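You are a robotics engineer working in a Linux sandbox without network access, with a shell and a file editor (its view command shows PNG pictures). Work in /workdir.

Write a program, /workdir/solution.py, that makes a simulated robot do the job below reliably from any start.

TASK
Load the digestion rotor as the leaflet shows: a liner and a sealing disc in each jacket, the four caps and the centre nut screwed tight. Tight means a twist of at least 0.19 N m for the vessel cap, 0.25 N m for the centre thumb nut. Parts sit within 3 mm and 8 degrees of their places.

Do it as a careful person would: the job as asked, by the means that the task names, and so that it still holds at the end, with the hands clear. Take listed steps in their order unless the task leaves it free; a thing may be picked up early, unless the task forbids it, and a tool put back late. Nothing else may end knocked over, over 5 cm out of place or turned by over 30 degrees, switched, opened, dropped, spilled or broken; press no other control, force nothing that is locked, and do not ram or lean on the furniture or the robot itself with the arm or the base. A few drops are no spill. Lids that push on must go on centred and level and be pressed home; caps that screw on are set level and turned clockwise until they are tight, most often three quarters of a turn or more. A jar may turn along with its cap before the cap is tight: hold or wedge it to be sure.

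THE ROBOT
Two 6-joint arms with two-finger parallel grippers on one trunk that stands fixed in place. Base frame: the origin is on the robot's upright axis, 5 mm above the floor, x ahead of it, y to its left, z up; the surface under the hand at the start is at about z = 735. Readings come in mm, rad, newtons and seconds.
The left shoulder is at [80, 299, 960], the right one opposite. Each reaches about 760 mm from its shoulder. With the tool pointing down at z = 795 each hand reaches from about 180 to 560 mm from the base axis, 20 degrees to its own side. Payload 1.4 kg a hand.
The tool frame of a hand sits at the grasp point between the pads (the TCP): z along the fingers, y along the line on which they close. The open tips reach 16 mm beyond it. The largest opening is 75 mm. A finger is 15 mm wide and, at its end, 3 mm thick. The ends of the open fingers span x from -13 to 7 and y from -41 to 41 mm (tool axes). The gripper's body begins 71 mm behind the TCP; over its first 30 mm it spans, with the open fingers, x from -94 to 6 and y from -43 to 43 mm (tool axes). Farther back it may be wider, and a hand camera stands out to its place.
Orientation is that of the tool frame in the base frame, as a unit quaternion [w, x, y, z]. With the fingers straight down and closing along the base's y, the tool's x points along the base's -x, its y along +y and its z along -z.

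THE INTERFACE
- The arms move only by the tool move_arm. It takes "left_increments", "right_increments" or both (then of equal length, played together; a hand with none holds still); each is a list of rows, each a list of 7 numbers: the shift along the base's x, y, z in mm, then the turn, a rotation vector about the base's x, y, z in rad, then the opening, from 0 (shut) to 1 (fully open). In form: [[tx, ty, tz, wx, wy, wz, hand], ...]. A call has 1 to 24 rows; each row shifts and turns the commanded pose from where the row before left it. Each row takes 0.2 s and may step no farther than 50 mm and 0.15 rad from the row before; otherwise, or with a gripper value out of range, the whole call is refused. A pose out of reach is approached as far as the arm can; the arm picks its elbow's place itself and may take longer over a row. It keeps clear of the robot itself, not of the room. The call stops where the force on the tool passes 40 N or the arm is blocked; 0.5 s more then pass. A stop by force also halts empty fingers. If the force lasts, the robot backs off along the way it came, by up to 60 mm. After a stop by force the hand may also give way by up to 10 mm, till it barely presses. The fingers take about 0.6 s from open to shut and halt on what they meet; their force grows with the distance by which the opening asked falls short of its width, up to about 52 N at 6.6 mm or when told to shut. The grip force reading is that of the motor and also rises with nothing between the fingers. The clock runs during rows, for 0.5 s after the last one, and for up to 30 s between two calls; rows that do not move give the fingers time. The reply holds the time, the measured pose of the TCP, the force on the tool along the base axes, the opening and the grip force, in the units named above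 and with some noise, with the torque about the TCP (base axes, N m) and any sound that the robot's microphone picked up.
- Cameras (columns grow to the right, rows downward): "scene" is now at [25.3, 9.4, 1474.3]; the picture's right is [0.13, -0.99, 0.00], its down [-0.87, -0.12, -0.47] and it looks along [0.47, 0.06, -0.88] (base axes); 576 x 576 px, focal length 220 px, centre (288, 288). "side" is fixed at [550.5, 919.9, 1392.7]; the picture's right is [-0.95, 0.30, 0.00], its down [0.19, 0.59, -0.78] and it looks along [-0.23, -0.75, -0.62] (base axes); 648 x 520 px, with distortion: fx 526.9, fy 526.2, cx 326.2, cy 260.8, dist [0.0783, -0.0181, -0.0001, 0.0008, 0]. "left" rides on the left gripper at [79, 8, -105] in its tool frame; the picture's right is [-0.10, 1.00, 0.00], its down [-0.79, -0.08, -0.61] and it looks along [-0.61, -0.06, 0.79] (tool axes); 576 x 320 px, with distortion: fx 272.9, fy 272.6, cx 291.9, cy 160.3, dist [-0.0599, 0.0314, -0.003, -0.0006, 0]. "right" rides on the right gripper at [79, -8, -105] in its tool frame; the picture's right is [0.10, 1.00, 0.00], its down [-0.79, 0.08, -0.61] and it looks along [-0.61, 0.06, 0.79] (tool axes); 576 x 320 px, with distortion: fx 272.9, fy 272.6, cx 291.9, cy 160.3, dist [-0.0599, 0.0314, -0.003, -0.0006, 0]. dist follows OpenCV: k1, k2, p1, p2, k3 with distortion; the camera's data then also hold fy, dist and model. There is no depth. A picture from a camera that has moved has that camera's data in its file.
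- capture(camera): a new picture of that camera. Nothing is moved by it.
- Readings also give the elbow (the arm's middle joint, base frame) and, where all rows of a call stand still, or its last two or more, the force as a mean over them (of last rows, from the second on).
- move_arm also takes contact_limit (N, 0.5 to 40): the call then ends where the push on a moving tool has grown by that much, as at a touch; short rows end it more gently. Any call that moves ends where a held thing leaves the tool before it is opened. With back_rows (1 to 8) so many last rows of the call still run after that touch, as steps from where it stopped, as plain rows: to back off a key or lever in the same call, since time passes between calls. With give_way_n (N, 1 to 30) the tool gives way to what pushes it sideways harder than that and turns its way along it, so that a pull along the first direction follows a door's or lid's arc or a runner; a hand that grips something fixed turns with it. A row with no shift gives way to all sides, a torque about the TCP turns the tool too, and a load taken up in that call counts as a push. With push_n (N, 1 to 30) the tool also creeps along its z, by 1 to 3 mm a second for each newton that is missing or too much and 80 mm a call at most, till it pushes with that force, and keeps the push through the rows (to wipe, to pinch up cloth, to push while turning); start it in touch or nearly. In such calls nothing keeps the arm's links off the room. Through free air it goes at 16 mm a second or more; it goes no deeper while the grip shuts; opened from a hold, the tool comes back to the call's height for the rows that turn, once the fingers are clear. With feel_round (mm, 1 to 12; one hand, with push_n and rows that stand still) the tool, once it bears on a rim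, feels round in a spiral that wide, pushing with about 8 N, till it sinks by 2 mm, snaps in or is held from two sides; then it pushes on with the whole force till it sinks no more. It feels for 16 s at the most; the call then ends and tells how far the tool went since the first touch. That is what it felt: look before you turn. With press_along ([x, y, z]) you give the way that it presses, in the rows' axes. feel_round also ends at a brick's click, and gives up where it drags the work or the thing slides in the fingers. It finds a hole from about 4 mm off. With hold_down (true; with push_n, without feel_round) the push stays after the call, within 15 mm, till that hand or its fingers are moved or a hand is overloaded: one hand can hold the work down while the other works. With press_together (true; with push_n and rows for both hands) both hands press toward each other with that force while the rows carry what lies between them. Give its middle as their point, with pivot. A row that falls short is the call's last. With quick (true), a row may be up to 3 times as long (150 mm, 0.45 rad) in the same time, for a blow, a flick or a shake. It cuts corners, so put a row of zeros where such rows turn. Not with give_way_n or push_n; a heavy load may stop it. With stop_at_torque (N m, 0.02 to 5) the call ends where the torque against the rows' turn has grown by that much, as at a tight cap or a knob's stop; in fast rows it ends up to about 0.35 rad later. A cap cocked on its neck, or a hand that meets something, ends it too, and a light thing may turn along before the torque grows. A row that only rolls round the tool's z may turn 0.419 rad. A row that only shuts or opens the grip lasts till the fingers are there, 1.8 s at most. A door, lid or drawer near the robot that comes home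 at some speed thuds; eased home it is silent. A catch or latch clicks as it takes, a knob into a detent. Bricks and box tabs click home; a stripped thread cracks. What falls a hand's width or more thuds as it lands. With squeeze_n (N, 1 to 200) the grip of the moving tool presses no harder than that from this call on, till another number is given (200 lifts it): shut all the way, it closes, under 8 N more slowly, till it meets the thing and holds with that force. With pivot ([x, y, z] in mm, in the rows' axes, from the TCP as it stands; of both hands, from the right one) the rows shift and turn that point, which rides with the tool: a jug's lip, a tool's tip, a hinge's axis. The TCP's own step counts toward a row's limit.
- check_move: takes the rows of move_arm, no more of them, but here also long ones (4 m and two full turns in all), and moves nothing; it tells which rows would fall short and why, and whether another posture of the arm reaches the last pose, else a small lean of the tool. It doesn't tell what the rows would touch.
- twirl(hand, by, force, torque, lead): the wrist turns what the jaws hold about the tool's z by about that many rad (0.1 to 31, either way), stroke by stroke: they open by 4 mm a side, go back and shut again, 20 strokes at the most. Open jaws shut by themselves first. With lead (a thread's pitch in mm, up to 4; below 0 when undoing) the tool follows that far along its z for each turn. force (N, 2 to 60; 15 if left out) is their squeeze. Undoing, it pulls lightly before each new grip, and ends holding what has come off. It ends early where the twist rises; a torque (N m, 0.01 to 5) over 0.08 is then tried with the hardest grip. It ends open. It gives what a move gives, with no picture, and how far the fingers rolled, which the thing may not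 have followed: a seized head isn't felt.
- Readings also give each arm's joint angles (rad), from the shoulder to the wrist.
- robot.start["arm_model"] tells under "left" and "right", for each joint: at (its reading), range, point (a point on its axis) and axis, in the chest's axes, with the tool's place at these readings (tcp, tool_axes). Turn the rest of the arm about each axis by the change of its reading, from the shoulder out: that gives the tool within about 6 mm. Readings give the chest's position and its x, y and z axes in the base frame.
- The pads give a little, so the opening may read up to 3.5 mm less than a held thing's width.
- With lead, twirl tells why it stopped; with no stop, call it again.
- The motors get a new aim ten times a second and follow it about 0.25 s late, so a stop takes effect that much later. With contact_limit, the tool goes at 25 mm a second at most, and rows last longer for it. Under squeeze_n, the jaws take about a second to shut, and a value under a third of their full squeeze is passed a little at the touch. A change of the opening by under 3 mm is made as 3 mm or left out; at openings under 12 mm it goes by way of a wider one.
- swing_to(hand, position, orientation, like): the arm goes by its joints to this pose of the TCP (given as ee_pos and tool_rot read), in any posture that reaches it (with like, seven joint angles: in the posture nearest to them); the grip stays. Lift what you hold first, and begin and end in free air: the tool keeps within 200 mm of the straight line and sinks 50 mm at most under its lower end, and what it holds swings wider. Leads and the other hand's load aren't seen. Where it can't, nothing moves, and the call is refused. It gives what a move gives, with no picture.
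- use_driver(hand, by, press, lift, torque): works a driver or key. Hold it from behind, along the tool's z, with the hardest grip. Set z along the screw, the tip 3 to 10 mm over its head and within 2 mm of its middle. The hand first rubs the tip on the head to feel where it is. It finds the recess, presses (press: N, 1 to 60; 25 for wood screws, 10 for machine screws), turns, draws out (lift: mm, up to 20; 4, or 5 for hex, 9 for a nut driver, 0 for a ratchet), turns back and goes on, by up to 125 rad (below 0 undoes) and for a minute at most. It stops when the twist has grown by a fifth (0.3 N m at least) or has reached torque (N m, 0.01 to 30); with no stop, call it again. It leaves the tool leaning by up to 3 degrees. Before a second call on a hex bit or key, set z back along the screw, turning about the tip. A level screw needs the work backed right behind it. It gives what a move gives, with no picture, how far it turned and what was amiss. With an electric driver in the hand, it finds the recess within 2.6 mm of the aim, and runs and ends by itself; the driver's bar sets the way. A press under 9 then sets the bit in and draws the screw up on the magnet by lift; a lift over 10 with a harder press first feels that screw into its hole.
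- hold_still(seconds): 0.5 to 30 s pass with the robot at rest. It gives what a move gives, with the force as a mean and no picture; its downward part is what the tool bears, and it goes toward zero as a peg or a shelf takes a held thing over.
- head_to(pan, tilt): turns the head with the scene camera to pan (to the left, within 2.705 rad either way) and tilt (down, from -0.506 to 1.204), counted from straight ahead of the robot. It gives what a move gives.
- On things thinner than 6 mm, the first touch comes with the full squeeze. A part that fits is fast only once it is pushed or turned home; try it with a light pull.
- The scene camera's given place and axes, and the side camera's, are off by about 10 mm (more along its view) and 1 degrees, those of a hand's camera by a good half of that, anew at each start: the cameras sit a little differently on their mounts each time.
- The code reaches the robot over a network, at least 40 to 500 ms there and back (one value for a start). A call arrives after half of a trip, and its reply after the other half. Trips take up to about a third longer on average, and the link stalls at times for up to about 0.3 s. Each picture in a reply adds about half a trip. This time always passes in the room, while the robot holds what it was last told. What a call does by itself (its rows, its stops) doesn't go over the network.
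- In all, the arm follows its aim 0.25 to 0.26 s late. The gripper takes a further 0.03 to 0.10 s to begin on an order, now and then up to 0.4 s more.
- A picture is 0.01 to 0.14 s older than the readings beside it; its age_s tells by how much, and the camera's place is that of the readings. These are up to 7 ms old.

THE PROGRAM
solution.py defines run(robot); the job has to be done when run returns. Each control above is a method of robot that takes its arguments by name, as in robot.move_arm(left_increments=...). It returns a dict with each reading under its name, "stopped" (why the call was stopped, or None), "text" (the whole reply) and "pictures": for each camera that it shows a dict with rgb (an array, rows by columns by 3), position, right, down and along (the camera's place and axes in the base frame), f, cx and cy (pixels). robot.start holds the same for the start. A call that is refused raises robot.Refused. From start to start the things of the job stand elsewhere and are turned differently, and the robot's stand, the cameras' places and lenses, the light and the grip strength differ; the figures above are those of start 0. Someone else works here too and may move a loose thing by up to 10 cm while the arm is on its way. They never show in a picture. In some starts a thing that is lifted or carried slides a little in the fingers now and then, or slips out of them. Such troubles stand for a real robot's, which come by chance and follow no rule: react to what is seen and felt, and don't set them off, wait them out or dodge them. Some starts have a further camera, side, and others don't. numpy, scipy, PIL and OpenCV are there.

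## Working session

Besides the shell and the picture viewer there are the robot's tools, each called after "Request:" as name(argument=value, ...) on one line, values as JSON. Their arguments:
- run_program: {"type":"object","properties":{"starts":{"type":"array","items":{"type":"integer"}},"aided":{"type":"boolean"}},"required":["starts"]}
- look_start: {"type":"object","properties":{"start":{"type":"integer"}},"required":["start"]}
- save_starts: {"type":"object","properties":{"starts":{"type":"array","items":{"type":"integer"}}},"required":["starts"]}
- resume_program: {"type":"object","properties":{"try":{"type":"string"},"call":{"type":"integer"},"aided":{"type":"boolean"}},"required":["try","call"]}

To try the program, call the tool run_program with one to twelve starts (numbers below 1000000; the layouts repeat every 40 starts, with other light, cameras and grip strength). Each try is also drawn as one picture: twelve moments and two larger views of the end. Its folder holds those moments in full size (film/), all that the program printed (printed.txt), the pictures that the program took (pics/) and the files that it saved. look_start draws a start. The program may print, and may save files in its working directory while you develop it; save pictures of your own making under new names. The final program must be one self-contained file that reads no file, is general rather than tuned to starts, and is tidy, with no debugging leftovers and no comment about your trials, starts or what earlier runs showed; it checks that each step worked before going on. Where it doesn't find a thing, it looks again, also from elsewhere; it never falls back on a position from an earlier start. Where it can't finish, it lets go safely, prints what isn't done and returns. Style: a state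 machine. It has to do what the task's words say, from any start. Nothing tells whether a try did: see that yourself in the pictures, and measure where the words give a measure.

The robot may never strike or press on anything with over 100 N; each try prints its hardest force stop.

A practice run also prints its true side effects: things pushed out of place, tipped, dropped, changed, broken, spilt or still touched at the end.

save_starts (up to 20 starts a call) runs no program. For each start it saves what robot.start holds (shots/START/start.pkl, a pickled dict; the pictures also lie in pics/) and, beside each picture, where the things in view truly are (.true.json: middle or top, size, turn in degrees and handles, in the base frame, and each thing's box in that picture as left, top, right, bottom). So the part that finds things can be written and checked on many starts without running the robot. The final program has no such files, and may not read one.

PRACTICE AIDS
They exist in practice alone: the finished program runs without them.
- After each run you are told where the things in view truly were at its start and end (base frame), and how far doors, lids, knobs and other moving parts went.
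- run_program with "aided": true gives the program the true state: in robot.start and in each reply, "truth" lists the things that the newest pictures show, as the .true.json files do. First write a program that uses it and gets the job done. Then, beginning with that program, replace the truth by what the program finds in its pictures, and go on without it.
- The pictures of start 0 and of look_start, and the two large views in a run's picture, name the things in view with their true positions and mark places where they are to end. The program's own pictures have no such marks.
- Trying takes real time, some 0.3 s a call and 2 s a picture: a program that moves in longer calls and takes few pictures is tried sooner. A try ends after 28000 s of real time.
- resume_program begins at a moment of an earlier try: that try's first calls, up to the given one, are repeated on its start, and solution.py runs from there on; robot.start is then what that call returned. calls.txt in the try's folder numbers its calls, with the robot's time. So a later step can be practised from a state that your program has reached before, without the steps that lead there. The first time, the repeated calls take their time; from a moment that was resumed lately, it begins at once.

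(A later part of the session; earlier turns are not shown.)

View /workdir/v/a.png

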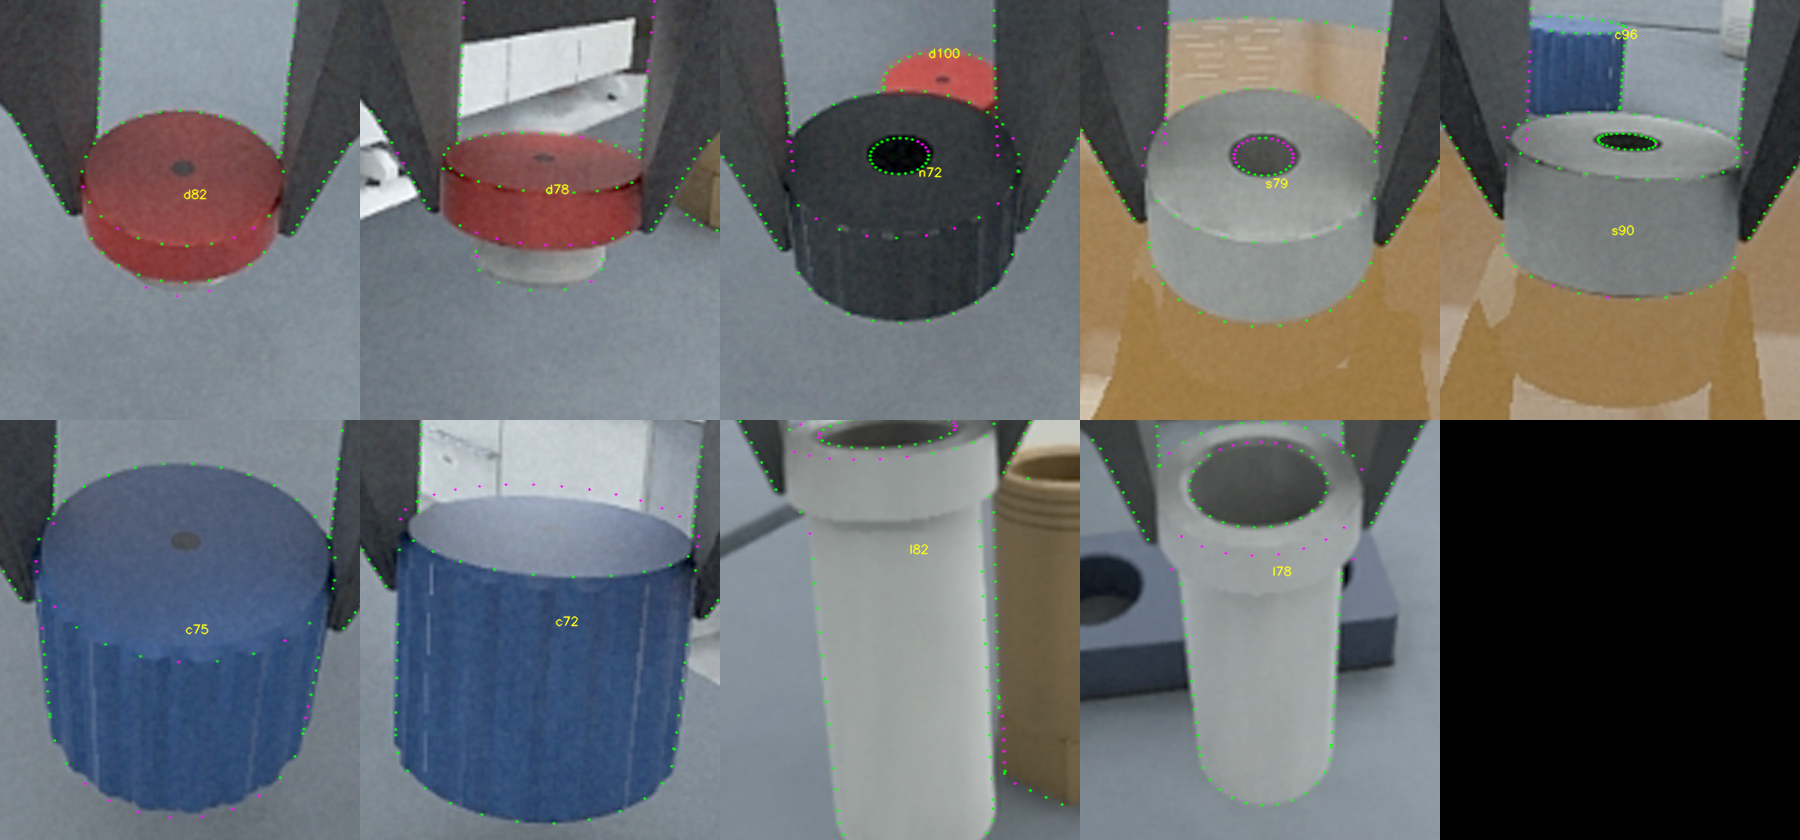

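```bash
cd /workdir; ls; wc -l src/*.py; cat build.sh; cat src/10_geometry.py src/20_belief.py
```

```text
build.sh
dev
mont.py
pics
runs
shots
solution.py
src
start0
tools_sum.py
v
  200 src/10_geometry.py
  130 src/20_belief.py
  122 src/30_things.py
  257 src/40_view.py
  290 src/50_world.py
  233 src/60_plan.py
  134 src/70_arm.py
  347 src/80_job.py
 1713 total
#!/bin/bash
# ./build.sh [UNTIL expr] [RESUME tuple]
cd /workdir
cat src/*.py > dev/sol.py
( echo "import os; os.environ['OMP_NUM_THREADS']='1'; os.environ['OPENBLAS_NUM_THREADS']='1'"; cat dev/sol.py dev/dbg.py; echo "UNTIL='''${1:-False}'''"; echo "RESUME=${2:-None}"; echo "SNAP=True"; cat dev/hook.py ) > solution.py
cp solution.py dev/hooked.py
"""Load a digestion rotor: jackets, liners, sealing discs, caps, shield and centre nut.

Lengths are in mm and angles in rad. One Kalman filter holds the places of all things together
with the errors of both arms and all cameras; it is fed with the outlines seen in each picture.
A state machine (class Job) surveys the bench, then fetches, seats and checks one part at a time.
"""
import math
from collections import namedtuple

import cv2
import numpy as np
from scipy import ndimage
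from scipy.spatial.transform import Rotation

PI = math.pi
EYE = np.eye(3)
SIDES = ('left', 'right')


# ---------------------------------------------------------------- geometry

def rotm(vector):
    return cv2.Rodrigues(np.asarray(vector, float))[0]


def rotv(matrix):
    return Rotation.from_matrix(matrix).as_rotvec()


def rx(angle):
    c, s = math.cos(angle), math.sin(angle)
    return np.array([[1, 0, 0], [0, c, -s], [0, s, c]])


def ry(angle):
    c, s = math.cos(angle), math.sin(angle)
    return np.array([[c, 0, s], [0, 1, 0], [-s, 0, c]])


def rz(angle):
    c, s = math.cos(angle), math.sin(angle)
    return np.array([[c, -s, 0], [s, c, 0], [0, 0, 1]])


def up(height):
    return np.array([0.0, 0.0, height])


def norm(vector):
    return np.sqrt(np.sum(np.square(vector), axis=-1))


def unit(vector):
    return vector / (norm(vector)[..., None] + 1e-12)


def apart(a, b):
    """Level distance between two points."""
    return math.hypot(a[0] - b[0], a[1] - b[1])


def bearing(vector):
    return math.atan2(vector[1], vector[0])


def wrap(angle, period=2 * PI):
    return (angle + period / 2) % period - period / 2


def lean(R):
    """Angle between a frame's z axis and the vertical."""
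    return math.acos(max(-1.0, min(1.0, R[2, 2])))


def circle(radius, z, count):
    angles = np.arange(count) * 2 * PI / count
    return np.c_[radius * np.cos(angles), radius * np.sin(angles), np.full(count, float(z))]


def grid(*axes):
    return np.stack(np.meshgrid(*axes, indexing='ij'), -1).reshape(-1, len(axes)).astype(float)


def box_points(low, high, step):
    points = grid(*[np.linspace(a, b, math.ceil((b - a) / step) + 1) for a, b in zip(low, high)])
    return points[((points == low) | (points == high)).any(1)]


# ---------------------------------------------------------------- the robot's build

DOWN = np.diag([-1.0, 1.0, -1.0])
ARM_BASE = {'left': np.array([60.0, 300.0, 960.0]), 'right': np.array([60.0, -300.0, 960.0])}
UPPER_ARM, FOREARM, FOREARM_BEND, WRIST_LINK = 264.0, math.hypot(245, 60), math.atan2(60, 245), 74.0
WRIST_TO_TCP = np.array([44.0, 0.0, 166.3])
JOINT_LOW = np.array([-2.58, -1.535, 0.40, -1.535, -1.535, -2.059])
JOINT_HIGH = np.array([2.58, 2.059, 3.054, 1.535, 1.535, 2.059])
FULL_GAP = 75.0
GRIP_POINT = np.array([1.5, 0.0, 10.5])
CHEST_PLATE = (np.array([-150.0, -445.0, 795.0]), np.array([163.0, 445.0, 895.0]))


def tool_axes(yaw, tilt):
    """Fingers down, closing level and across the yaw, and pointing forward by the tilt."""
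    return rz(yaw) @ ry(-tilt) @ DOWN


def tool_yaw(R):
    return math.atan2(-R[0, 1], R[1, 1])


def link_ends(q):
    """Shoulder, elbow and the two wrist joints, from the arm's base."""
    swing, shoulder, elbow, wrist = q[:4]
    c, s, r, h = math.cos(swing), math.sin(swing), 20.0, 0.0
    points = [(r * c, r * s, h)]
    for length, angle in ((UPPER_ARM, shoulder), (FOREARM, shoulder + elbow - FOREARM_BEND),
                          (WRIST_LINK, shoulder + elbow + wrist)):
        r, h = r + length * math.sin(angle), h + length * math.cos(angle)
        points.append((r * c, r * s, h))
    return np.array(points)


def forward(q):
    """Pose of the TCP from the arm's base."""
    R = rz(q[0]) @ ry(q[1] + q[2] + q[3] - PI) @ rx(q[4]) @ rz(q[5]) @ DOWN
    return link_ends(q)[3] + R @ WRIST_TO_TCP, R


def inverse(p, R):
    """Joint angles for a pose of the TCP from the arm's base, or None beyond the reach."""
    wrist = p - R @ WRIST_TO_TCP
    swing = bearing(wrist)
    M = rz(-swing) @ R @ DOWN
    pitch = math.atan2(M[0, 2], M[2, 2])
    r = math.hypot(wrist[0], wrist[1]) - 20 + WRIST_LINK * math.sin(pitch)
    h = wrist[2] + WRIST_LINK * math.cos(pitch)
    cosine = (r * r + h * h - UPPER_ARM ** 2 - FOREARM ** 2) / (2 * UPPER_ARM * FOREARM)
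    if abs(cosine) > 1:
        return None
    bend = math.acos(cosine)
    shoulder = math.atan2(r, h) - math.atan2(FOREARM * math.sin(bend), UPPER_ARM + FOREARM * cosine)
    elbow = bend + FOREARM_BEND
    return np.array([swing, shoulder, elbow, pitch + PI - shoulder - elbow,
                     -math.asin(max(-1.0, min(1.0, M[1, 2]))), math.atan2(M[1, 0], M[1, 1])])


def jacobian(q):
    """Shift and turn of the TCP for a turn of each joint."""
    p, R = forward(q)
    columns = []
    for step in 1e-5 * np.eye(6):
        p1, R1 = forward(q + step)
        turn = R1 @ R.T
        columns.append(np.r_[p1 - p, turn[2, 1], turn[0, 2], turn[1, 0]] / 1e-5)
    return np.array(columns).T


def joint_margin(q):
    return -1.0 if q is None else float(min((q - JOINT_LOW).min(), (JOINT_HIGH - q).min()))


def gravity_load(q):
    """Each joint's load from the arm's weight, scaled by how far that joint gives."""
    pitch = q[1] + q[2] + q[3] - PI
    wrist = -(99 + 60 * math.cos(q[4])) * math.sin(pitch)
    elbow = wrist + 2.4 * FOREARM * math.sin(q[1] + q[2] - FOREARM_BEND)
    shoulder = elbow + 3.6 * UPPER_ARM * math.sin(q[1])
    return np.array([0, shoulder, elbow, 4 * wrist, -240 * math.sin(q[4]) * math.cos(pitch), 0]) * 9.81e-3


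def finger_points():
    points = []
    for z in np.r_[np.linspace(16, -55, 14), -62, -70]:
        rise = min(1.0, (16 - z) / 71)
        front, thick = -4 - 90 * rise, 3 + 22 * rise
        for x in np.linspace(front, 7, int((7 - front) / 6) + 2):
            points += [(x, 2 * rise, z), (x, thick, z)]
        for y in np.arange(2 * rise + 5, thick - 1, 5):
            points += [(front, y, z), (7, y, z)]
    return np.array(points)


FINGER = finger_points()
GRIPPER_BODY = np.vstack([box_points((-94, -43, -85), (6, 43, -66), 9),
                          box_points((-88, -30, -200), (-14, 30, -85), 15),
                          box_points((-14, -12, -116), (75, 12, -107), 12),
                          box_points((72, -22, -132), (103, 22, -100), 12),
                          box_points((-80, -95, -200), (-8, 95, -136), 24)])
FINGER_BACK = np.array([(7, 0, 17), (7, 3, 17), (7, 7, -12), (7, 24, -52), (7, 24, -75), (7, 0, -75)], float)
FINGER_INSIDE = np.array([(7, 0, 17), (-6, 0, 17), (-19, 0, 0), (-45, 0, -36), (-90, 0, -60), (7, 0, -75)], float)
FINGER_OUTLINES = (((7, 2.3, 12), (7, 6.6, -12), 1), ((7, 7.4, -14), (7, 21.4, -48), 1),
                   ((-8.2, 0, 12), (-18, 0, 0), -1), ((-20.8, 0, -4), (-33.5, 0, -24), -1))


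def hand_points(gap):
    """Points on the surface of the gripper, in the tool frame."""
    finger = FINGER + [0, gap / 2, 0]
    return np.vstack([finger, finger * [1, -1, 1], GRIPPER_BODY])


# ---------------------------------------------------------------- what is believed

class Belief:
    """The joint covariance of all uncertain frames; each frame keeps its own mean."""

    def __init__(self):
        self.cov = np.zeros((0, 0))
        self.members = []

    def enrol(self, member, sigma):
        first = len(self.cov)
        self.cov = np.pad(self.cov, (0, len(sigma)))
        self.cov[first:, first:] = np.diag(np.square(sigma))
        self.members.append(member)
        return slice(first, first + len(sigma))

    def means(self):
        return [member.mean() for member in self.members]

    def set_means(self, means, change):
        for member, mean in zip(self.members, means):
            member.set_mean(mean, change[member.slot])


class Frame:
    """An uncertain rigid pose within a parent frame."""

    def __init__(self, belief, parent, p, R, sigma):
        self.belief, self.parent, self.p, self.R = belief, parent, np.array(p, float), R
        self.slot = belief.enrol(self, sigma)

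    def parent_pose(self):
        return self.parent.pose() if self.parent else (np.zeros(3), EYE)

    def pose(self):
        p, R = self.parent_pose()
        return p + R @ self.p, R @ self.R

    def mean(self):
        return self.p, self.R

    def set_mean(self, mean, change):
        self.p, self.R = mean[0] + change[:3], rotm(change[3:]) @ mean[1]

    def own_motions(self):
        return np.eye(6)

    def motions(self):
        """How the frame shifts at the world's origin and turns with each number of the belief."""
        total = self.parent.motions() if self.parent else np.zeros((6, len(self.belief.cov)))
        axes, own = self.parent_pose()[1], self.own_motions()
        turn = axes @ own[3:]
        total[:, self.slot] = np.vstack([axes @ own[:3] + np.cross(self.pose()[0], turn.T).T, turn])
        return total

    def loosen(self, sigma, pivot=None):
        """Allow for a shift, and a turn about the pivot, both in the parent's axes."""
        spread = np.diag(np.array(sigma, float))
        if pivot is not None:
            spread[:3, 3:] = np.cross(spread[3:, 3:].T, self.p - pivot).T
        self.belief.cov[self.slot, self.slot] += spread @ spread.T

    def put(self, parent, p, R, sigma, pivot=None):
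        """Start afresh from a pose within a parent."""
        self.parent, self.p, self.R = parent, np.array(p, float), R
        self.belief.cov[self.slot, :] = 0
        self.belief.cov[:, self.slot] = 0
        self.loosen(sigma, pivot)

    def pose_in(self, other):
        (p, R), (origin, axes) = self.pose(), other.pose()
        return (p - origin) @ axes, axes.T @ R


class Tool(Frame):
    """The true TCP. Each joint is off its reading by an offset, sag, play and a local remainder."""
    SIGMA = np.array([[12, 12, 12, 50, 50, 50], [0, 1.2, 1.5, 2.5, 3, 0],
                      [1.5, .8, .8, 1, 1, 1], [1, 1, 1.2, 2.5, 2.5, 2.5]]) * 1e-3
    USUAL = np.array([[0, 0, 0, 0, 0, 0], [0, .6, .5, 2, 3.5, 0],
                      [-2.5, -1, -.5, -.5, -1, -.6], [0, 0, 0, 0, 0, 0]]) * 1e-3

    def __init__(self, belief, side, q):
        self.side, self.errors, self.q, self.play, self.gap = side, self.USUAL.copy(), q, np.zeros(6), FULL_GAP
        base = Frame(belief, None, ARM_BASE[side], EYE, [3, 3, 3, .006, .006, .003])
        super().__init__(belief, base, *forward(q), self.SIGMA.ravel())
        self.move(q, self.play)

    @staticmethod
    def causes(q, play):
        return np.array([np.ones(6), gravity_load(q), play, np.ones(6)])

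    def true_angles(self, q, play):
        return q + (self.errors * self.causes(q, play)).sum(0)

    def move(self, q, play):
        """Take new readings; the local remainder fades as the arm goes elsewhere."""
        kept = math.exp(-norm(q - self.q) / 1.5)
        rest = slice(self.slot.stop - 6, self.slot.stop)
        self.belief.cov[rest, :] *= kept
        self.belief.cov[:, rest] *= kept
        self.belief.cov[rest, rest] += np.diag((1 - kept ** 2) * self.SIGMA[3] ** 2)
        self.q, self.play = q, play
        self.set_mean(self.errors * [[1], [1], [1], [kept]], np.zeros(24))

    def mean(self):
        return self.errors

    def set_mean(self, mean, change):
        self.errors = mean + change.reshape(4, 6)
        self.p, self.R = forward(self.true_angles(self.q, self.play))

    def own_motions(self):
        joints = jacobian(self.true_angles(self.q, self.play))
        return np.hstack([joints * cause for cause in self.causes(self.q, self.play)])

    def pose_at(self, q):
        """Where the TCP would truly be at these readings."""
        (origin, axes), (p, R) = self.parent_pose(), forward(self.true_angles(q, np.zeros(6)))
        return origin + axes @ p, axes @ R

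    def solve(self, p, R):
        """The readings at which the TCP truly has this pose, or None."""
        origin, axes = self.parent_pose()
        angles = inverse((p - origin) @ axes, axes.T @ R)
        if angles is None:
            return None
        q = angles - self.errors[0]
        return q + angles - self.true_angles(q, np.zeros(6))
```

```bash
cd /workdir; cat src/30_things.py src/40_view.py
```

```text
# ---------------------------------------------------------------- the things of the job

OTHER, WHITE, OCHRE, RED, BLUE, NAVY, BLACK, STEEL = range(8)
END, WALL, BORE = range(3)
HEX_NORMALS = circle(1, 0, 6)[:3, :2]


class Solid:
    """A round or six-sided prism along z, with or without a bore."""

    def __init__(self, colour, radius, bottom, top, bore=0.0, six_sided=False, at=(0, 0)):
        self.colour, self.radius, self.bottom, self.top = colour, radius, bottom, top
        self.bore, self.six_sided, self.at = bore, six_sided, np.array([at[0], at[1], 0.0])
        if six_sided:
            outward, slide = np.repeat(circle(1, 0, 6), 4, 0), np.tile([-.39, -.13, .13, .39], 6)[:, None]
        else:
            outward, slide = circle(1, 0, 72 if radius > 40 else 28 if radius > 11 else 12), 0
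        along = np.cross(up(1), outward)
        rings = [r * (outward + slide * along) + up(z) for r in (radius, bore) if r for z in (bottom, top)]
        self.rings, self.ring_tangents = np.vstack(rings), np.tile(along, (len(rings), 1))

    def crossing(self, eye, rays, radius):
        """Where rays enter and leave the endless prism of this radius."""
        if self.six_sided:
            start, rate = HEX_NORMALS @ eye[:2], rays[:, :2] @ HEX_NORMALS.T + 1e-12
            a, b = (-radius - start) / rate, (radius - start) / rate
            return np.minimum(a, b).max(1), np.maximum(a, b).min(1)
        a, b = rays[:, 0] ** 2 + rays[:, 1] ** 2 + 1e-12, rays[:, :2] @ eye[:2]
        square = b * b - a * (eye[:2] @ eye[:2] - radius ** 2)
        root = np.sqrt(np.maximum(square, 0))
        return np.where(square > 0, (-b - root) / a, np.inf), np.where(square > 0, (root - b) / a, -np.inf)

    def hit(self, eye, rays):
        """Distance along each ray and the face that it meets."""
        eye = eye - self.at
        a, b = (self.bottom - eye[2]) / (rays[:, 2] + 1e-12), (self.top - eye[2]) / (rays[:, 2] + 1e-12)
        near, far = np.minimum(a, b), np.maximum(a, b)
        enter, leave = self.crossing(eye, rays, self.radius)
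        distance, face = np.maximum(near, enter), np.where(enter > near, WALL, END)
        if self.bore:
            bore_enter, bore_leave = self.crossing(eye, rays, self.bore)
            within = (bore_enter < distance) & (distance < bore_leave)
            distance, face = np.where(within, bore_leave, distance), np.where(within, BORE, face)
        return np.where((distance < np.minimum(far, leave)) & (distance > 0), distance, np.inf), face

    def outline(self, eye):
        """Points on the rims and on the sides as seen from the eye, with their tangents."""
        eye = eye - self.at
        if self.six_sided:
            angles, radius = (np.arange(6) + .5) * PI / 3, self.radius / math.cos(PI / 6)
        else:
            half = math.acos(min(1.0, self.radius / max(1e-6, math.hypot(eye[0], eye[1]))))
            angles, radius = bearing(eye) + np.array([-half, half]), self.radius
        count = int(np.clip((self.top - self.bottom) / 3, 2, 14))
        angle, z = grid(angles, self.bottom + (self.top - self.bottom) * (np.arange(count) + .5) / count).T
        sides = np.c_[radius * np.cos(angle), radius * np.sin(angle), z]
        return np.vstack([self.rings, sides]) + self.at, np.vstack([self.ring_tangents, np.tile(up(1), (len(z), 1))])


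SOCKETS = np.array([(39.0, 39.0, 0), (-39.0, 39.0, 0), (-39.0, -39.0, 0), (39.0, -39.0, 0)])
ROTOR_SOLIDS = [Solid(WHITE, 88, 4, 15.6), Solid(WHITE, 9.8, 15.6, 125), Solid(STEEL, 4.2, 125, 163)] + \
               [Solid(NAVY, 22.8, 15.6, 31.6, 18.5, True, socket) for socket in SOCKETS]

# body: the prism that a search looks for; grip and width: where the fingers take the part;
# entry and seat: height of its foot over the bench where it first meets its place, and where it rests.
Kind = namedtuple('Kind', 'name count height radius body solids grip width entry seat')
ROTOR = Kind('rotor', 1, 163, 88, ROTOR_SOLIDS[0], ROTOR_SOLIDS, 0, 0, 0, 0)
JACKET = Kind('jacket', 4, 80, 19.3, Solid(OCHRE, 18.2, 0, 80),
              [Solid(OCHRE, 17, 0, 16, 0, True), Solid(OCHRE, 18.7, 16, 80, 14.6)],
              70, 36.5, 31.6, 16)
LINER = Kind('liner', 4, 72, 17.2, Solid(WHITE, 14.8, 0, 72),
             [Solid(WHITE, 14.1, 0, 62.4, 11.1), Solid(WHITE, 17.2, 62.4, 72, 11.1)], 68, 33, 96, 34)
DISC = Kind('sealing disc', 4, 18, 16.4, Solid(RED, 16.35, 10, 18),
            [Solid(WHITE, 10.5, 0, 10), Solid(RED, 16.35, 10, 18)], 14.5, 31.7, 106, 96.5)
CAP = Kind('cap', 4, 38, 24, Solid(BLUE, 23.7, 0, 38), [Solid(BLUE, 23.7, 0, 38)], 31, 47.5, 114.5, 94)
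SHIELD = Kind('shield', 1, 24, 76, Solid(OCHRE, 76, 0, 6),
              [Solid(OCHRE, 76, 0, 6), Solid(WHITE, 19.1, 6, 24, 4.7)], 16, 37.2, 163, 125)
NUT = Kind('centre nut', 1, 24, 19, Solid(BLACK, 19, 6, 24),
           [Solid(BLACK, 8, 0, 6), Solid(BLACK, 19, 6, 24, 4.7)], 15, 36.5, 163, 157)
LEAFLET_ORDER = (JACKET, LINER, DISC, CAP, SHIELD, NUT)


class Thing(Frame):
    """The rotor or a part. Its parent is the bench, the rotor or the tool that holds it."""

    def __init__(self, belief, kind):
        super().__init__(belief, None, np.zeros(3), EYE, np.zeros(6))
        self.kind = kind
        self.support = 0.0      # share of its outline that the last picture of it confirmed
        self.seen_in = None     # the last picture that confirmed it
        self.missed = False     # a picture showed its place empty
        self.flats_known = False

    def centre(self):
        p, R = self.pose()
        return p + R[:, 2] * self.kind.height / 2

    def bound(self):
        return math.hypot(self.kind.radius, self.kind.height / 2) + 1

    def upright(self):
        return lean(self.pose()[1]) < 0.3


def cast(things, eye, rays):
    """For each ray the distance, colour and face of what it meets first."""
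    nearest, colour, face = np.full(len(rays), np.inf), np.full(len(rays), OTHER), np.full(len(rays), END)
    for thing in things:
        offset = thing.centre() - eye
        close = np.flatnonzero(offset @ offset - (rays @ offset) ** 2 < thing.bound() ** 2)
        if not len(close):
            continue
        p, R = thing.pose()
        local_eye, local_rays = (eye - p) @ R, rays[close] @ R
        for solid in thing.kind.solids:
            distance, met = solid.hit(local_eye, local_rays)
            first = distance < nearest[close]
            index = close[first]
            nearest[index], colour[index], face[index] = distance[first], solid.colour, met[first]
    return nearest, colour, face


# ---------------------------------------------------------------- pictures

def ramp(value, low, high):
    return np.clip((value - low) / (high - low), 0, 1)


def picture_pose(picture):
    axes = np.array([picture['right'], picture['down'], picture['along']]).T
    return np.array(picture['position'], float), Rotation.from_matrix(axes).as_matrix()


class View:
    """A picture with its lens, its camera's frame, and how well each pixel matches each colour."""

    def __init__(self, picture, camera, tools, bench_z):
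        self.camera = camera
        self.raw = np.asarray(picture['rgb'])
        self.height, self.width = self.raw.shape[:2]
        self.focal = np.array([picture['f'], picture.get('fy', picture['f'])])
        self.middle = np.array([picture['cx'], picture['cy']]) - 0.5
        self.distortion = np.array(picture.get('dist', np.zeros(5)), float)
        self.eye, self.axes = camera.pose()
        self.tools = tools
        self.mask_robot()
        self.rgb = self.balanced(bench_z)
        self.likeness = self.classify(cv2.GaussianBlur(self.rgb, (0, 0), 0.6))

    def project(self, points):
        local = (points - self.eye) @ self.axes
        depth = np.maximum(local[..., 2], 1e-3)
        x, y = np.clip(local[..., 0] / depth, -20, 20), np.clip(local[..., 1] / depth, -20, 20)
        k1, k2, p1, p2, k3 = self.distortion
        r2 = np.minimum(x * x + y * y, 2.0)
        gain = 1 + r2 * (k1 + r2 * (k2 + r2 * k3)) + 2 * p1 * y + 2 * p2 * x
        return np.stack([x * gain + p2 * r2, y * gain + p1 * r2], -1) * self.focal + self.middle

    def rays(self, pixels):
        level = (np.asarray(pixels, float).reshape(-1, 1, 2) - self.middle) / self.focal
        level = cv2.undistortPoints(level, EYE, self.distortion).reshape(-1, 2)
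        return unit(np.c_[level, np.ones(len(level))] @ self.axes.T)

    @staticmethod
    def sample(image, pixels, beyond=0.0):
        flat = np.clip(pixels, -9, 9999).astype(np.float32).reshape(-1, 2)
        sheet = np.resize(flat, (len(flat) // 512 + 1, 512, 2))
        values = cv2.remap(image, sheet, None, cv2.INTER_LINEAR, borderValue=beyond)
        return values.reshape((-1,) + image.shape[2:])[:len(flat)].reshape(pixels.shape[:-1] + image.shape[2:])

    def mm_per_pixel(self, points):
        return norm(points - self.eye) / self.focal[0]

    def paint(self, mask, points, hull=True):
        points = points[(points - self.eye) @ self.axes[:, 2] > 15]
        if len(points) > 2:
            pixels = self.project(points).round().astype(np.int32)
            cv2.fillPoly(mask, [cv2.convexHull(pixels) if hull else pixels], 1.0)

    def mask_robot(self):
        """Mark where the robot hides the bench (hidden) and where it hides a held part (covered)."""
        hidden, covered = np.zeros((2, self.height, self.width), np.float32)
        self.paint(hidden, box_points(*CHEST_PLATE, 40))
        for tool in self.tools:
            p, R = tool.pose()
            for sign in (1, -1):
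                back, inside = [(face + [0, tool.gap / 2, 0]) * [1, sign, 1] @ R.T + p
                                for face in (FINGER_BACK, FINGER_INSIDE)]
                if tool is self.camera.parent:
                    self.paint(covered, back, False)
                    self.paint(hidden, inside, False)
                else:
                    self.paint(hidden, np.vstack([back, inside]))
            if tool is self.camera.parent:
                self.paint(covered, box_points((-20, -45, -90), (7, 45, -58), 20) @ R.T + p)
                continue
            self.paint(hidden, GRIPPER_BODY @ R.T + p)
            joints = link_ends(tool.q) + ARM_BASE[tool.side]
            ball = 48 * unit(box_points((-1, -1, -1), (1, 1, 1), 1))
            for a, b in zip(joints, joints[1:]):
                self.paint(hidden, np.vstack([ball + a + (b - a) * share for share in np.linspace(0, 1, 5)]))
        self.covered = cv2.dilate(covered, np.ones((3, 3)))
        self.hidden = cv2.dilate(np.maximum(hidden, covered), np.ones((7, 7)))
        for mask in (self.covered, self.hidden):
            mask[:4], mask[-4:], mask[:, :4], mask[:, -4:] = 1, 1, 1, 1

    def balanced(self, bench_z):
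        """The picture with its brightness and colour cast set by the bench top."""
        rgb, bench = self.raw.astype(np.float32), np.array([100, 112, 122], np.float32)
        pixels = grid(np.arange(6, self.width, 6), np.arange(6, self.height, 6))
        rays = self.rays(pixels)
        spots = self.eye + rays * ((bench_z - self.eye[2]) / np.minimum(rays[:, 2], -1e-3))[:, None]
        colours = self.sample(rgb, pixels) + 1
        blueness = np.log(colours[:, 2] / colours[:, 0])
        plain = (abs(spots[:, 0] - 480) < 320) & (abs(spots[:, 1]) < 750) & (abs(blueness - 0.2) < 0.17) & \
                (colours[:, 1] > 45) & (colours[:, 1] < 185) & (self.sample(self.hidden, pixels) < 0.5)
        if plain.sum() < 40:
            return rgb
        level = np.percentile(colours[plain, 1], 40)
        tint = np.median(colours[plain] / colours[plain, 1:2], 0)
        return rgb * (np.clip(bench / bench[1] / tint, 0.88, 1.14) * np.clip(108 / level, 0.6, 1.8)).astype(np.float32)

    @staticmethod
    def classify(rgb):
        red, green, blue = np.log(rgb + 6).transpose(2, 0, 1)
        warmth, redness, light = red - blue, red - green, rgb[..., 1]
        grey = ramp(warmth, -0.17, -0.09) * ramp(warmth, 0.30, 0.18)
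        reddish = ramp(redness - 0.62 * warmth, -0.03, 0.08)
        likeness = {WHITE: grey * ramp(light, 70, 115),
                    OCHRE: ramp(warmth, 0.22, 0.45) * ramp(redness, 0.03, 0.12) * (1 - reddish),
                    RED: ramp(redness, 0.15, 0.4) * reddish,
                    BLUE: ramp(warmth, -0.40, -0.62),
                    NAVY: ramp(warmth, -0.28, -0.45),
                    BLACK: ramp(light, 98, 74) * ramp(abs(warmth), 0.22, 0.12)}
        likeness[STEEL] = grey
        return {colour: np.ascontiguousarray(image, np.float32) for colour, image in likeness.items()}

    def shows(self, colour, points):
        """Mean likeness over the last axis of the points, and the share of them in plain view."""
        pixels = self.project(points)
        clear = 1 - self.sample(self.hidden, pixels, 1.0)
        return (self.sample(self.likeness[colour], pixels) * clear).sum(-1) / (clear.sum(-1) + 0.5), clear.mean(-1)

    def match(self, kind, feet, axes):
        """How much it looks as if a part had its foot and its axis so, for many such poses."""
        body = kind.body
        sight = feet + axes * (body.bottom + body.top) / 2 - self.eye
        across = unit(np.cross(axes, sight))
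        away = np.cross(across, axes) * -np.sign((sight * axes).sum(-1, keepdims=True) + 1e-9)
        levels = np.linspace(body.bottom + 1, body.top - 1, 4)
        inner = np.vstack([circle(0.75 * body.radius, z, 8) for z in levels])
        arc = circle(1, 0, 8)[1:4]
        rim = np.vstack([np.tile([(1, 0, 0), (-1, 0, 0)], (4, 1)), arc, -arc])
        rim_levels = np.r_[np.repeat(levels, 2), [body.top + 3] * 3, [body.bottom - 3] * 3]
        frames = np.stack([across, away, axes + 0 * across], 1)
        radius = body.radius + np.maximum(4, 2 * norm(sight) / self.focal[0])
        outer = rim * radius[:, None, None] + rim_levels[:, None] * up(1)
        filled, visible = self.shows(body.colour, feet[:, None] + inner @ frames)
        spilt, _ = self.shows(body.colour, feet[:, None] + outer @ frames)
        return (filled - 0.8 * spilt) * ramp(visible, 0.15, 0.6)


class Outline:
    """Points on the visible edges of a frame, and where a view shows these edges."""

    def __init__(self, view, frame, points, tangents, colours, darker):
        self.view, self.frame, self.points, self.tangents = view, frame, points, tangents
        self.colours, self.darker = colours, darker
        self.found, self.normals, self.trust = np.zeros((len(points), 2)), None, np.zeros(len(points))

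    @staticmethod
    def trace(view, frame, points, tangents):
        p, R = frame.pose()
        placed = points @ R.T + p
        pixels = view.project(placed)
        along = unit(view.project(placed + 0.2 * tangents @ R.T) - pixels)
        return placed, pixels, np.c_[along[:, 1], -along[:, 0]]

    @classmethod
    def of_thing(cls, view, thing, scene):
        p, R = thing.pose()
        pieces = [solid.outline((view.eye - p) @ R) for solid in thing.kind.solids]
        points, tangents = (np.vstack(column) for column in zip(*pieces))
        placed, pixels, normals = cls.trace(view, thing, points, tangents)
        mask = view.covered if thing.parent is view.camera.parent else view.hidden
        index = np.flatnonzero(view.sample(mask, pixels, 1.0) < 0.5)
        if not len(index):
            return cls(view, thing, points[index], tangents[index], np.zeros((0, 2), int), np.zeros(0))
        probes = pixels[index, None] + np.array([-2.2, -0.4, 0.4, 2.2])[:, None] * normals[index, None]
        depth, colour, face = (column.reshape(-1, 4) for column in cast(scene, view.eye, view.rays(probes)))
        surface, distance = 3 * colour + face, norm(placed[index] - view.eye)
        clean = (surface[:, 0] == surface[:, 1]) & (surface[:, 2] == surface[:, 3]) & \
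                (surface[:, 1] != surface[:, 2]) & (depth[:, 1:3].min(1) > distance - 12) & \
                (depth[:, 1:3].max(1) > distance - 3)
        darker = ((face[:, 2] == BORE) * 1.0 - (face[:, 1] == BORE)) * (colour[:, 1] == colour[:, 2])
        return cls(view, thing, points[index[clean]], tangents[index[clean]], colour[clean, 1:3], darker[clean])

    @classmethod
    def of_fingers(cls, view, tool):
        points, tangents, outward = [], [], []
        for sign in (1, -1):
            for a, b, side in FINGER_OUTLINES:
                line = (np.linspace(a, b, 10) + [0, tool.gap / 2, 0]) * [1, sign, 1]
                points.append(line)
                tangents.append(np.tile(unit(line[1] - line[0]), (10, 1)))
                outward.append(np.tile([0, sign * side, 0], (10, 1)))
        points, tangents = np.vstack(points), np.vstack(tangents)
        _, pixels, normals = cls.trace(view, tool, points, tangents)
        beside = cls.trace(view, tool, points + np.vstack(outward), tangents)[1]
        leaving = ((beside - pixels) * normals).sum(1) > 0
        colours = np.where(leaving[:, None], [BLACK, OTHER], [OTHER, BLACK])
        return cls(view, tool, points, tangents, colours, np.where(leaving, -1.0, 1.0))

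    def search(self, reach):
        """Look across each edge, this many pixels either way, for the step between its two colours."""
        view = self.view
        _, pixels, normals = self.trace(view, self.frame, self.points, self.tangents)
        offsets = np.arange(-reach - 2.5, reach + 2.51, 0.5)
        lines = pixels[:, None] + offsets[:, None] * normals[:, None]
        along = np.c_[-normals[:, 1], normals[:, 0]][:, None]
        profile = np.sqrt(sum(view.sample(view.rgb, lines + k * along) for k in (-1, 0, 1)) / 3 + 10)
        step = profile[:, 6:-2] - profile[:, 2:-6]
        strength = norm(step)
        like = np.zeros((2,) + lines.shape[:2])
        for colour, image in view.likeness.items():
            for side in (0, 1):
                rows = self.colours[:, side] == colour
                if rows.any():
                    like[side, rows] = view.sample(image, lines[rows])
        before, after = like[:, :, :-8], like[:, :, 8:]
        same = (self.colours[:, :1] == self.colours[:, 1:])
        fits_before = np.where(self.colours[:, :1] == OTHER, 1 - 0.75 * before[1], 0.15 + 0.85 * before[0])
        fits_after = np.where(self.colours[:, 1:] == OTHER, 1 - 0.75 * after[0], 0.15 + 0.85 * after[1])
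        fits = np.where(same, 0.6 * np.maximum(fits_before, fits_after), fits_before * fits_after)
        quality = (ramp(strength, 0.35, 1.6) * fits * (self.darker[:, None] * step.sum(-1) <= 0))[:, 1:-1]
        quality *= (strength[:, 1:-1] >= strength[:, 2:]) & (strength[:, 1:-1] > strength[:, :-2])
        offsets = offsets[5:-5]
        best = (quality * np.sqrt(np.minimum(strength[:, 1:-1], 4)) * np.exp(-0.5 * (offsets / reach) ** 2)).argmax(1)
        rows = np.arange(len(best))
        a, b, c = (strength[rows, best + k] for k in range(3))
        shift = offsets[best] + np.clip(0.25 * (a - c) / np.minimum(a - 2 * b + c, -1e-6), -0.25, 0.25)
        self.found, self.normals = pixels + shift[:, None] * normals, normals
        self.trust = ramp(quality[rows, best], 0.05, 0.5)

    def misses(self):
        p, R = self.frame.pose()
        return ((self.found - self.view.project(self.points @ R.T + p)) * self.normals).sum(1)

    def slopes(self):
        """How far each edge moves in the picture with a shift or turn of the frame against the camera."""
        p, R = self.frame.pose()
        placed = self.points @ R.T + p
        moved = self.view.project(placed[:, None] + 0.01 * EYE) - self.view.project(placed)[:, None]
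        by_shift = (moved * self.normals[:, None]).sum(-1) / 0.01
        return np.c_[by_shift, np.cross(placed, by_shift)]

    def support(self):
        return float(np.mean(np.minimum(1, 2.5 * self.trust) * ramp(abs(self.misses()), 1.8, 0.9)))


def correct(belief, view, outlines, prior, change, tolerance):
    """One round of the iterated Kalman update. Returns the change from the prior and the new covariance."""
    size = len(belief.cov)
    information, pull = np.zeros((size, size)), np.zeros(size)
    camera = view.camera.motions()
    for outline in outlines:
        misses, slopes = outline.misses(), outline.slopes()
        weights = outline.trust / (1 + (misses / tolerance) ** 2) ** 2
        weights = weights / (0.45 ** 2 * (1 + weights.sum() / 15))
        relative = outline.frame.motions() - camera
        information += relative.T @ (slopes.T * weights @ slopes) @ relative
        pull += relative.T @ (slopes.T @ (weights * misses))
    cov = np.linalg.solve(np.eye(size) + belief.cov @ information, belief.cov)
    change = cov @ (pull + information @ change)
    belief.set_means(prior, change)
    view.eye, view.axes = view.camera.pose()
    return change, (cov + cov.T) / 2
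```

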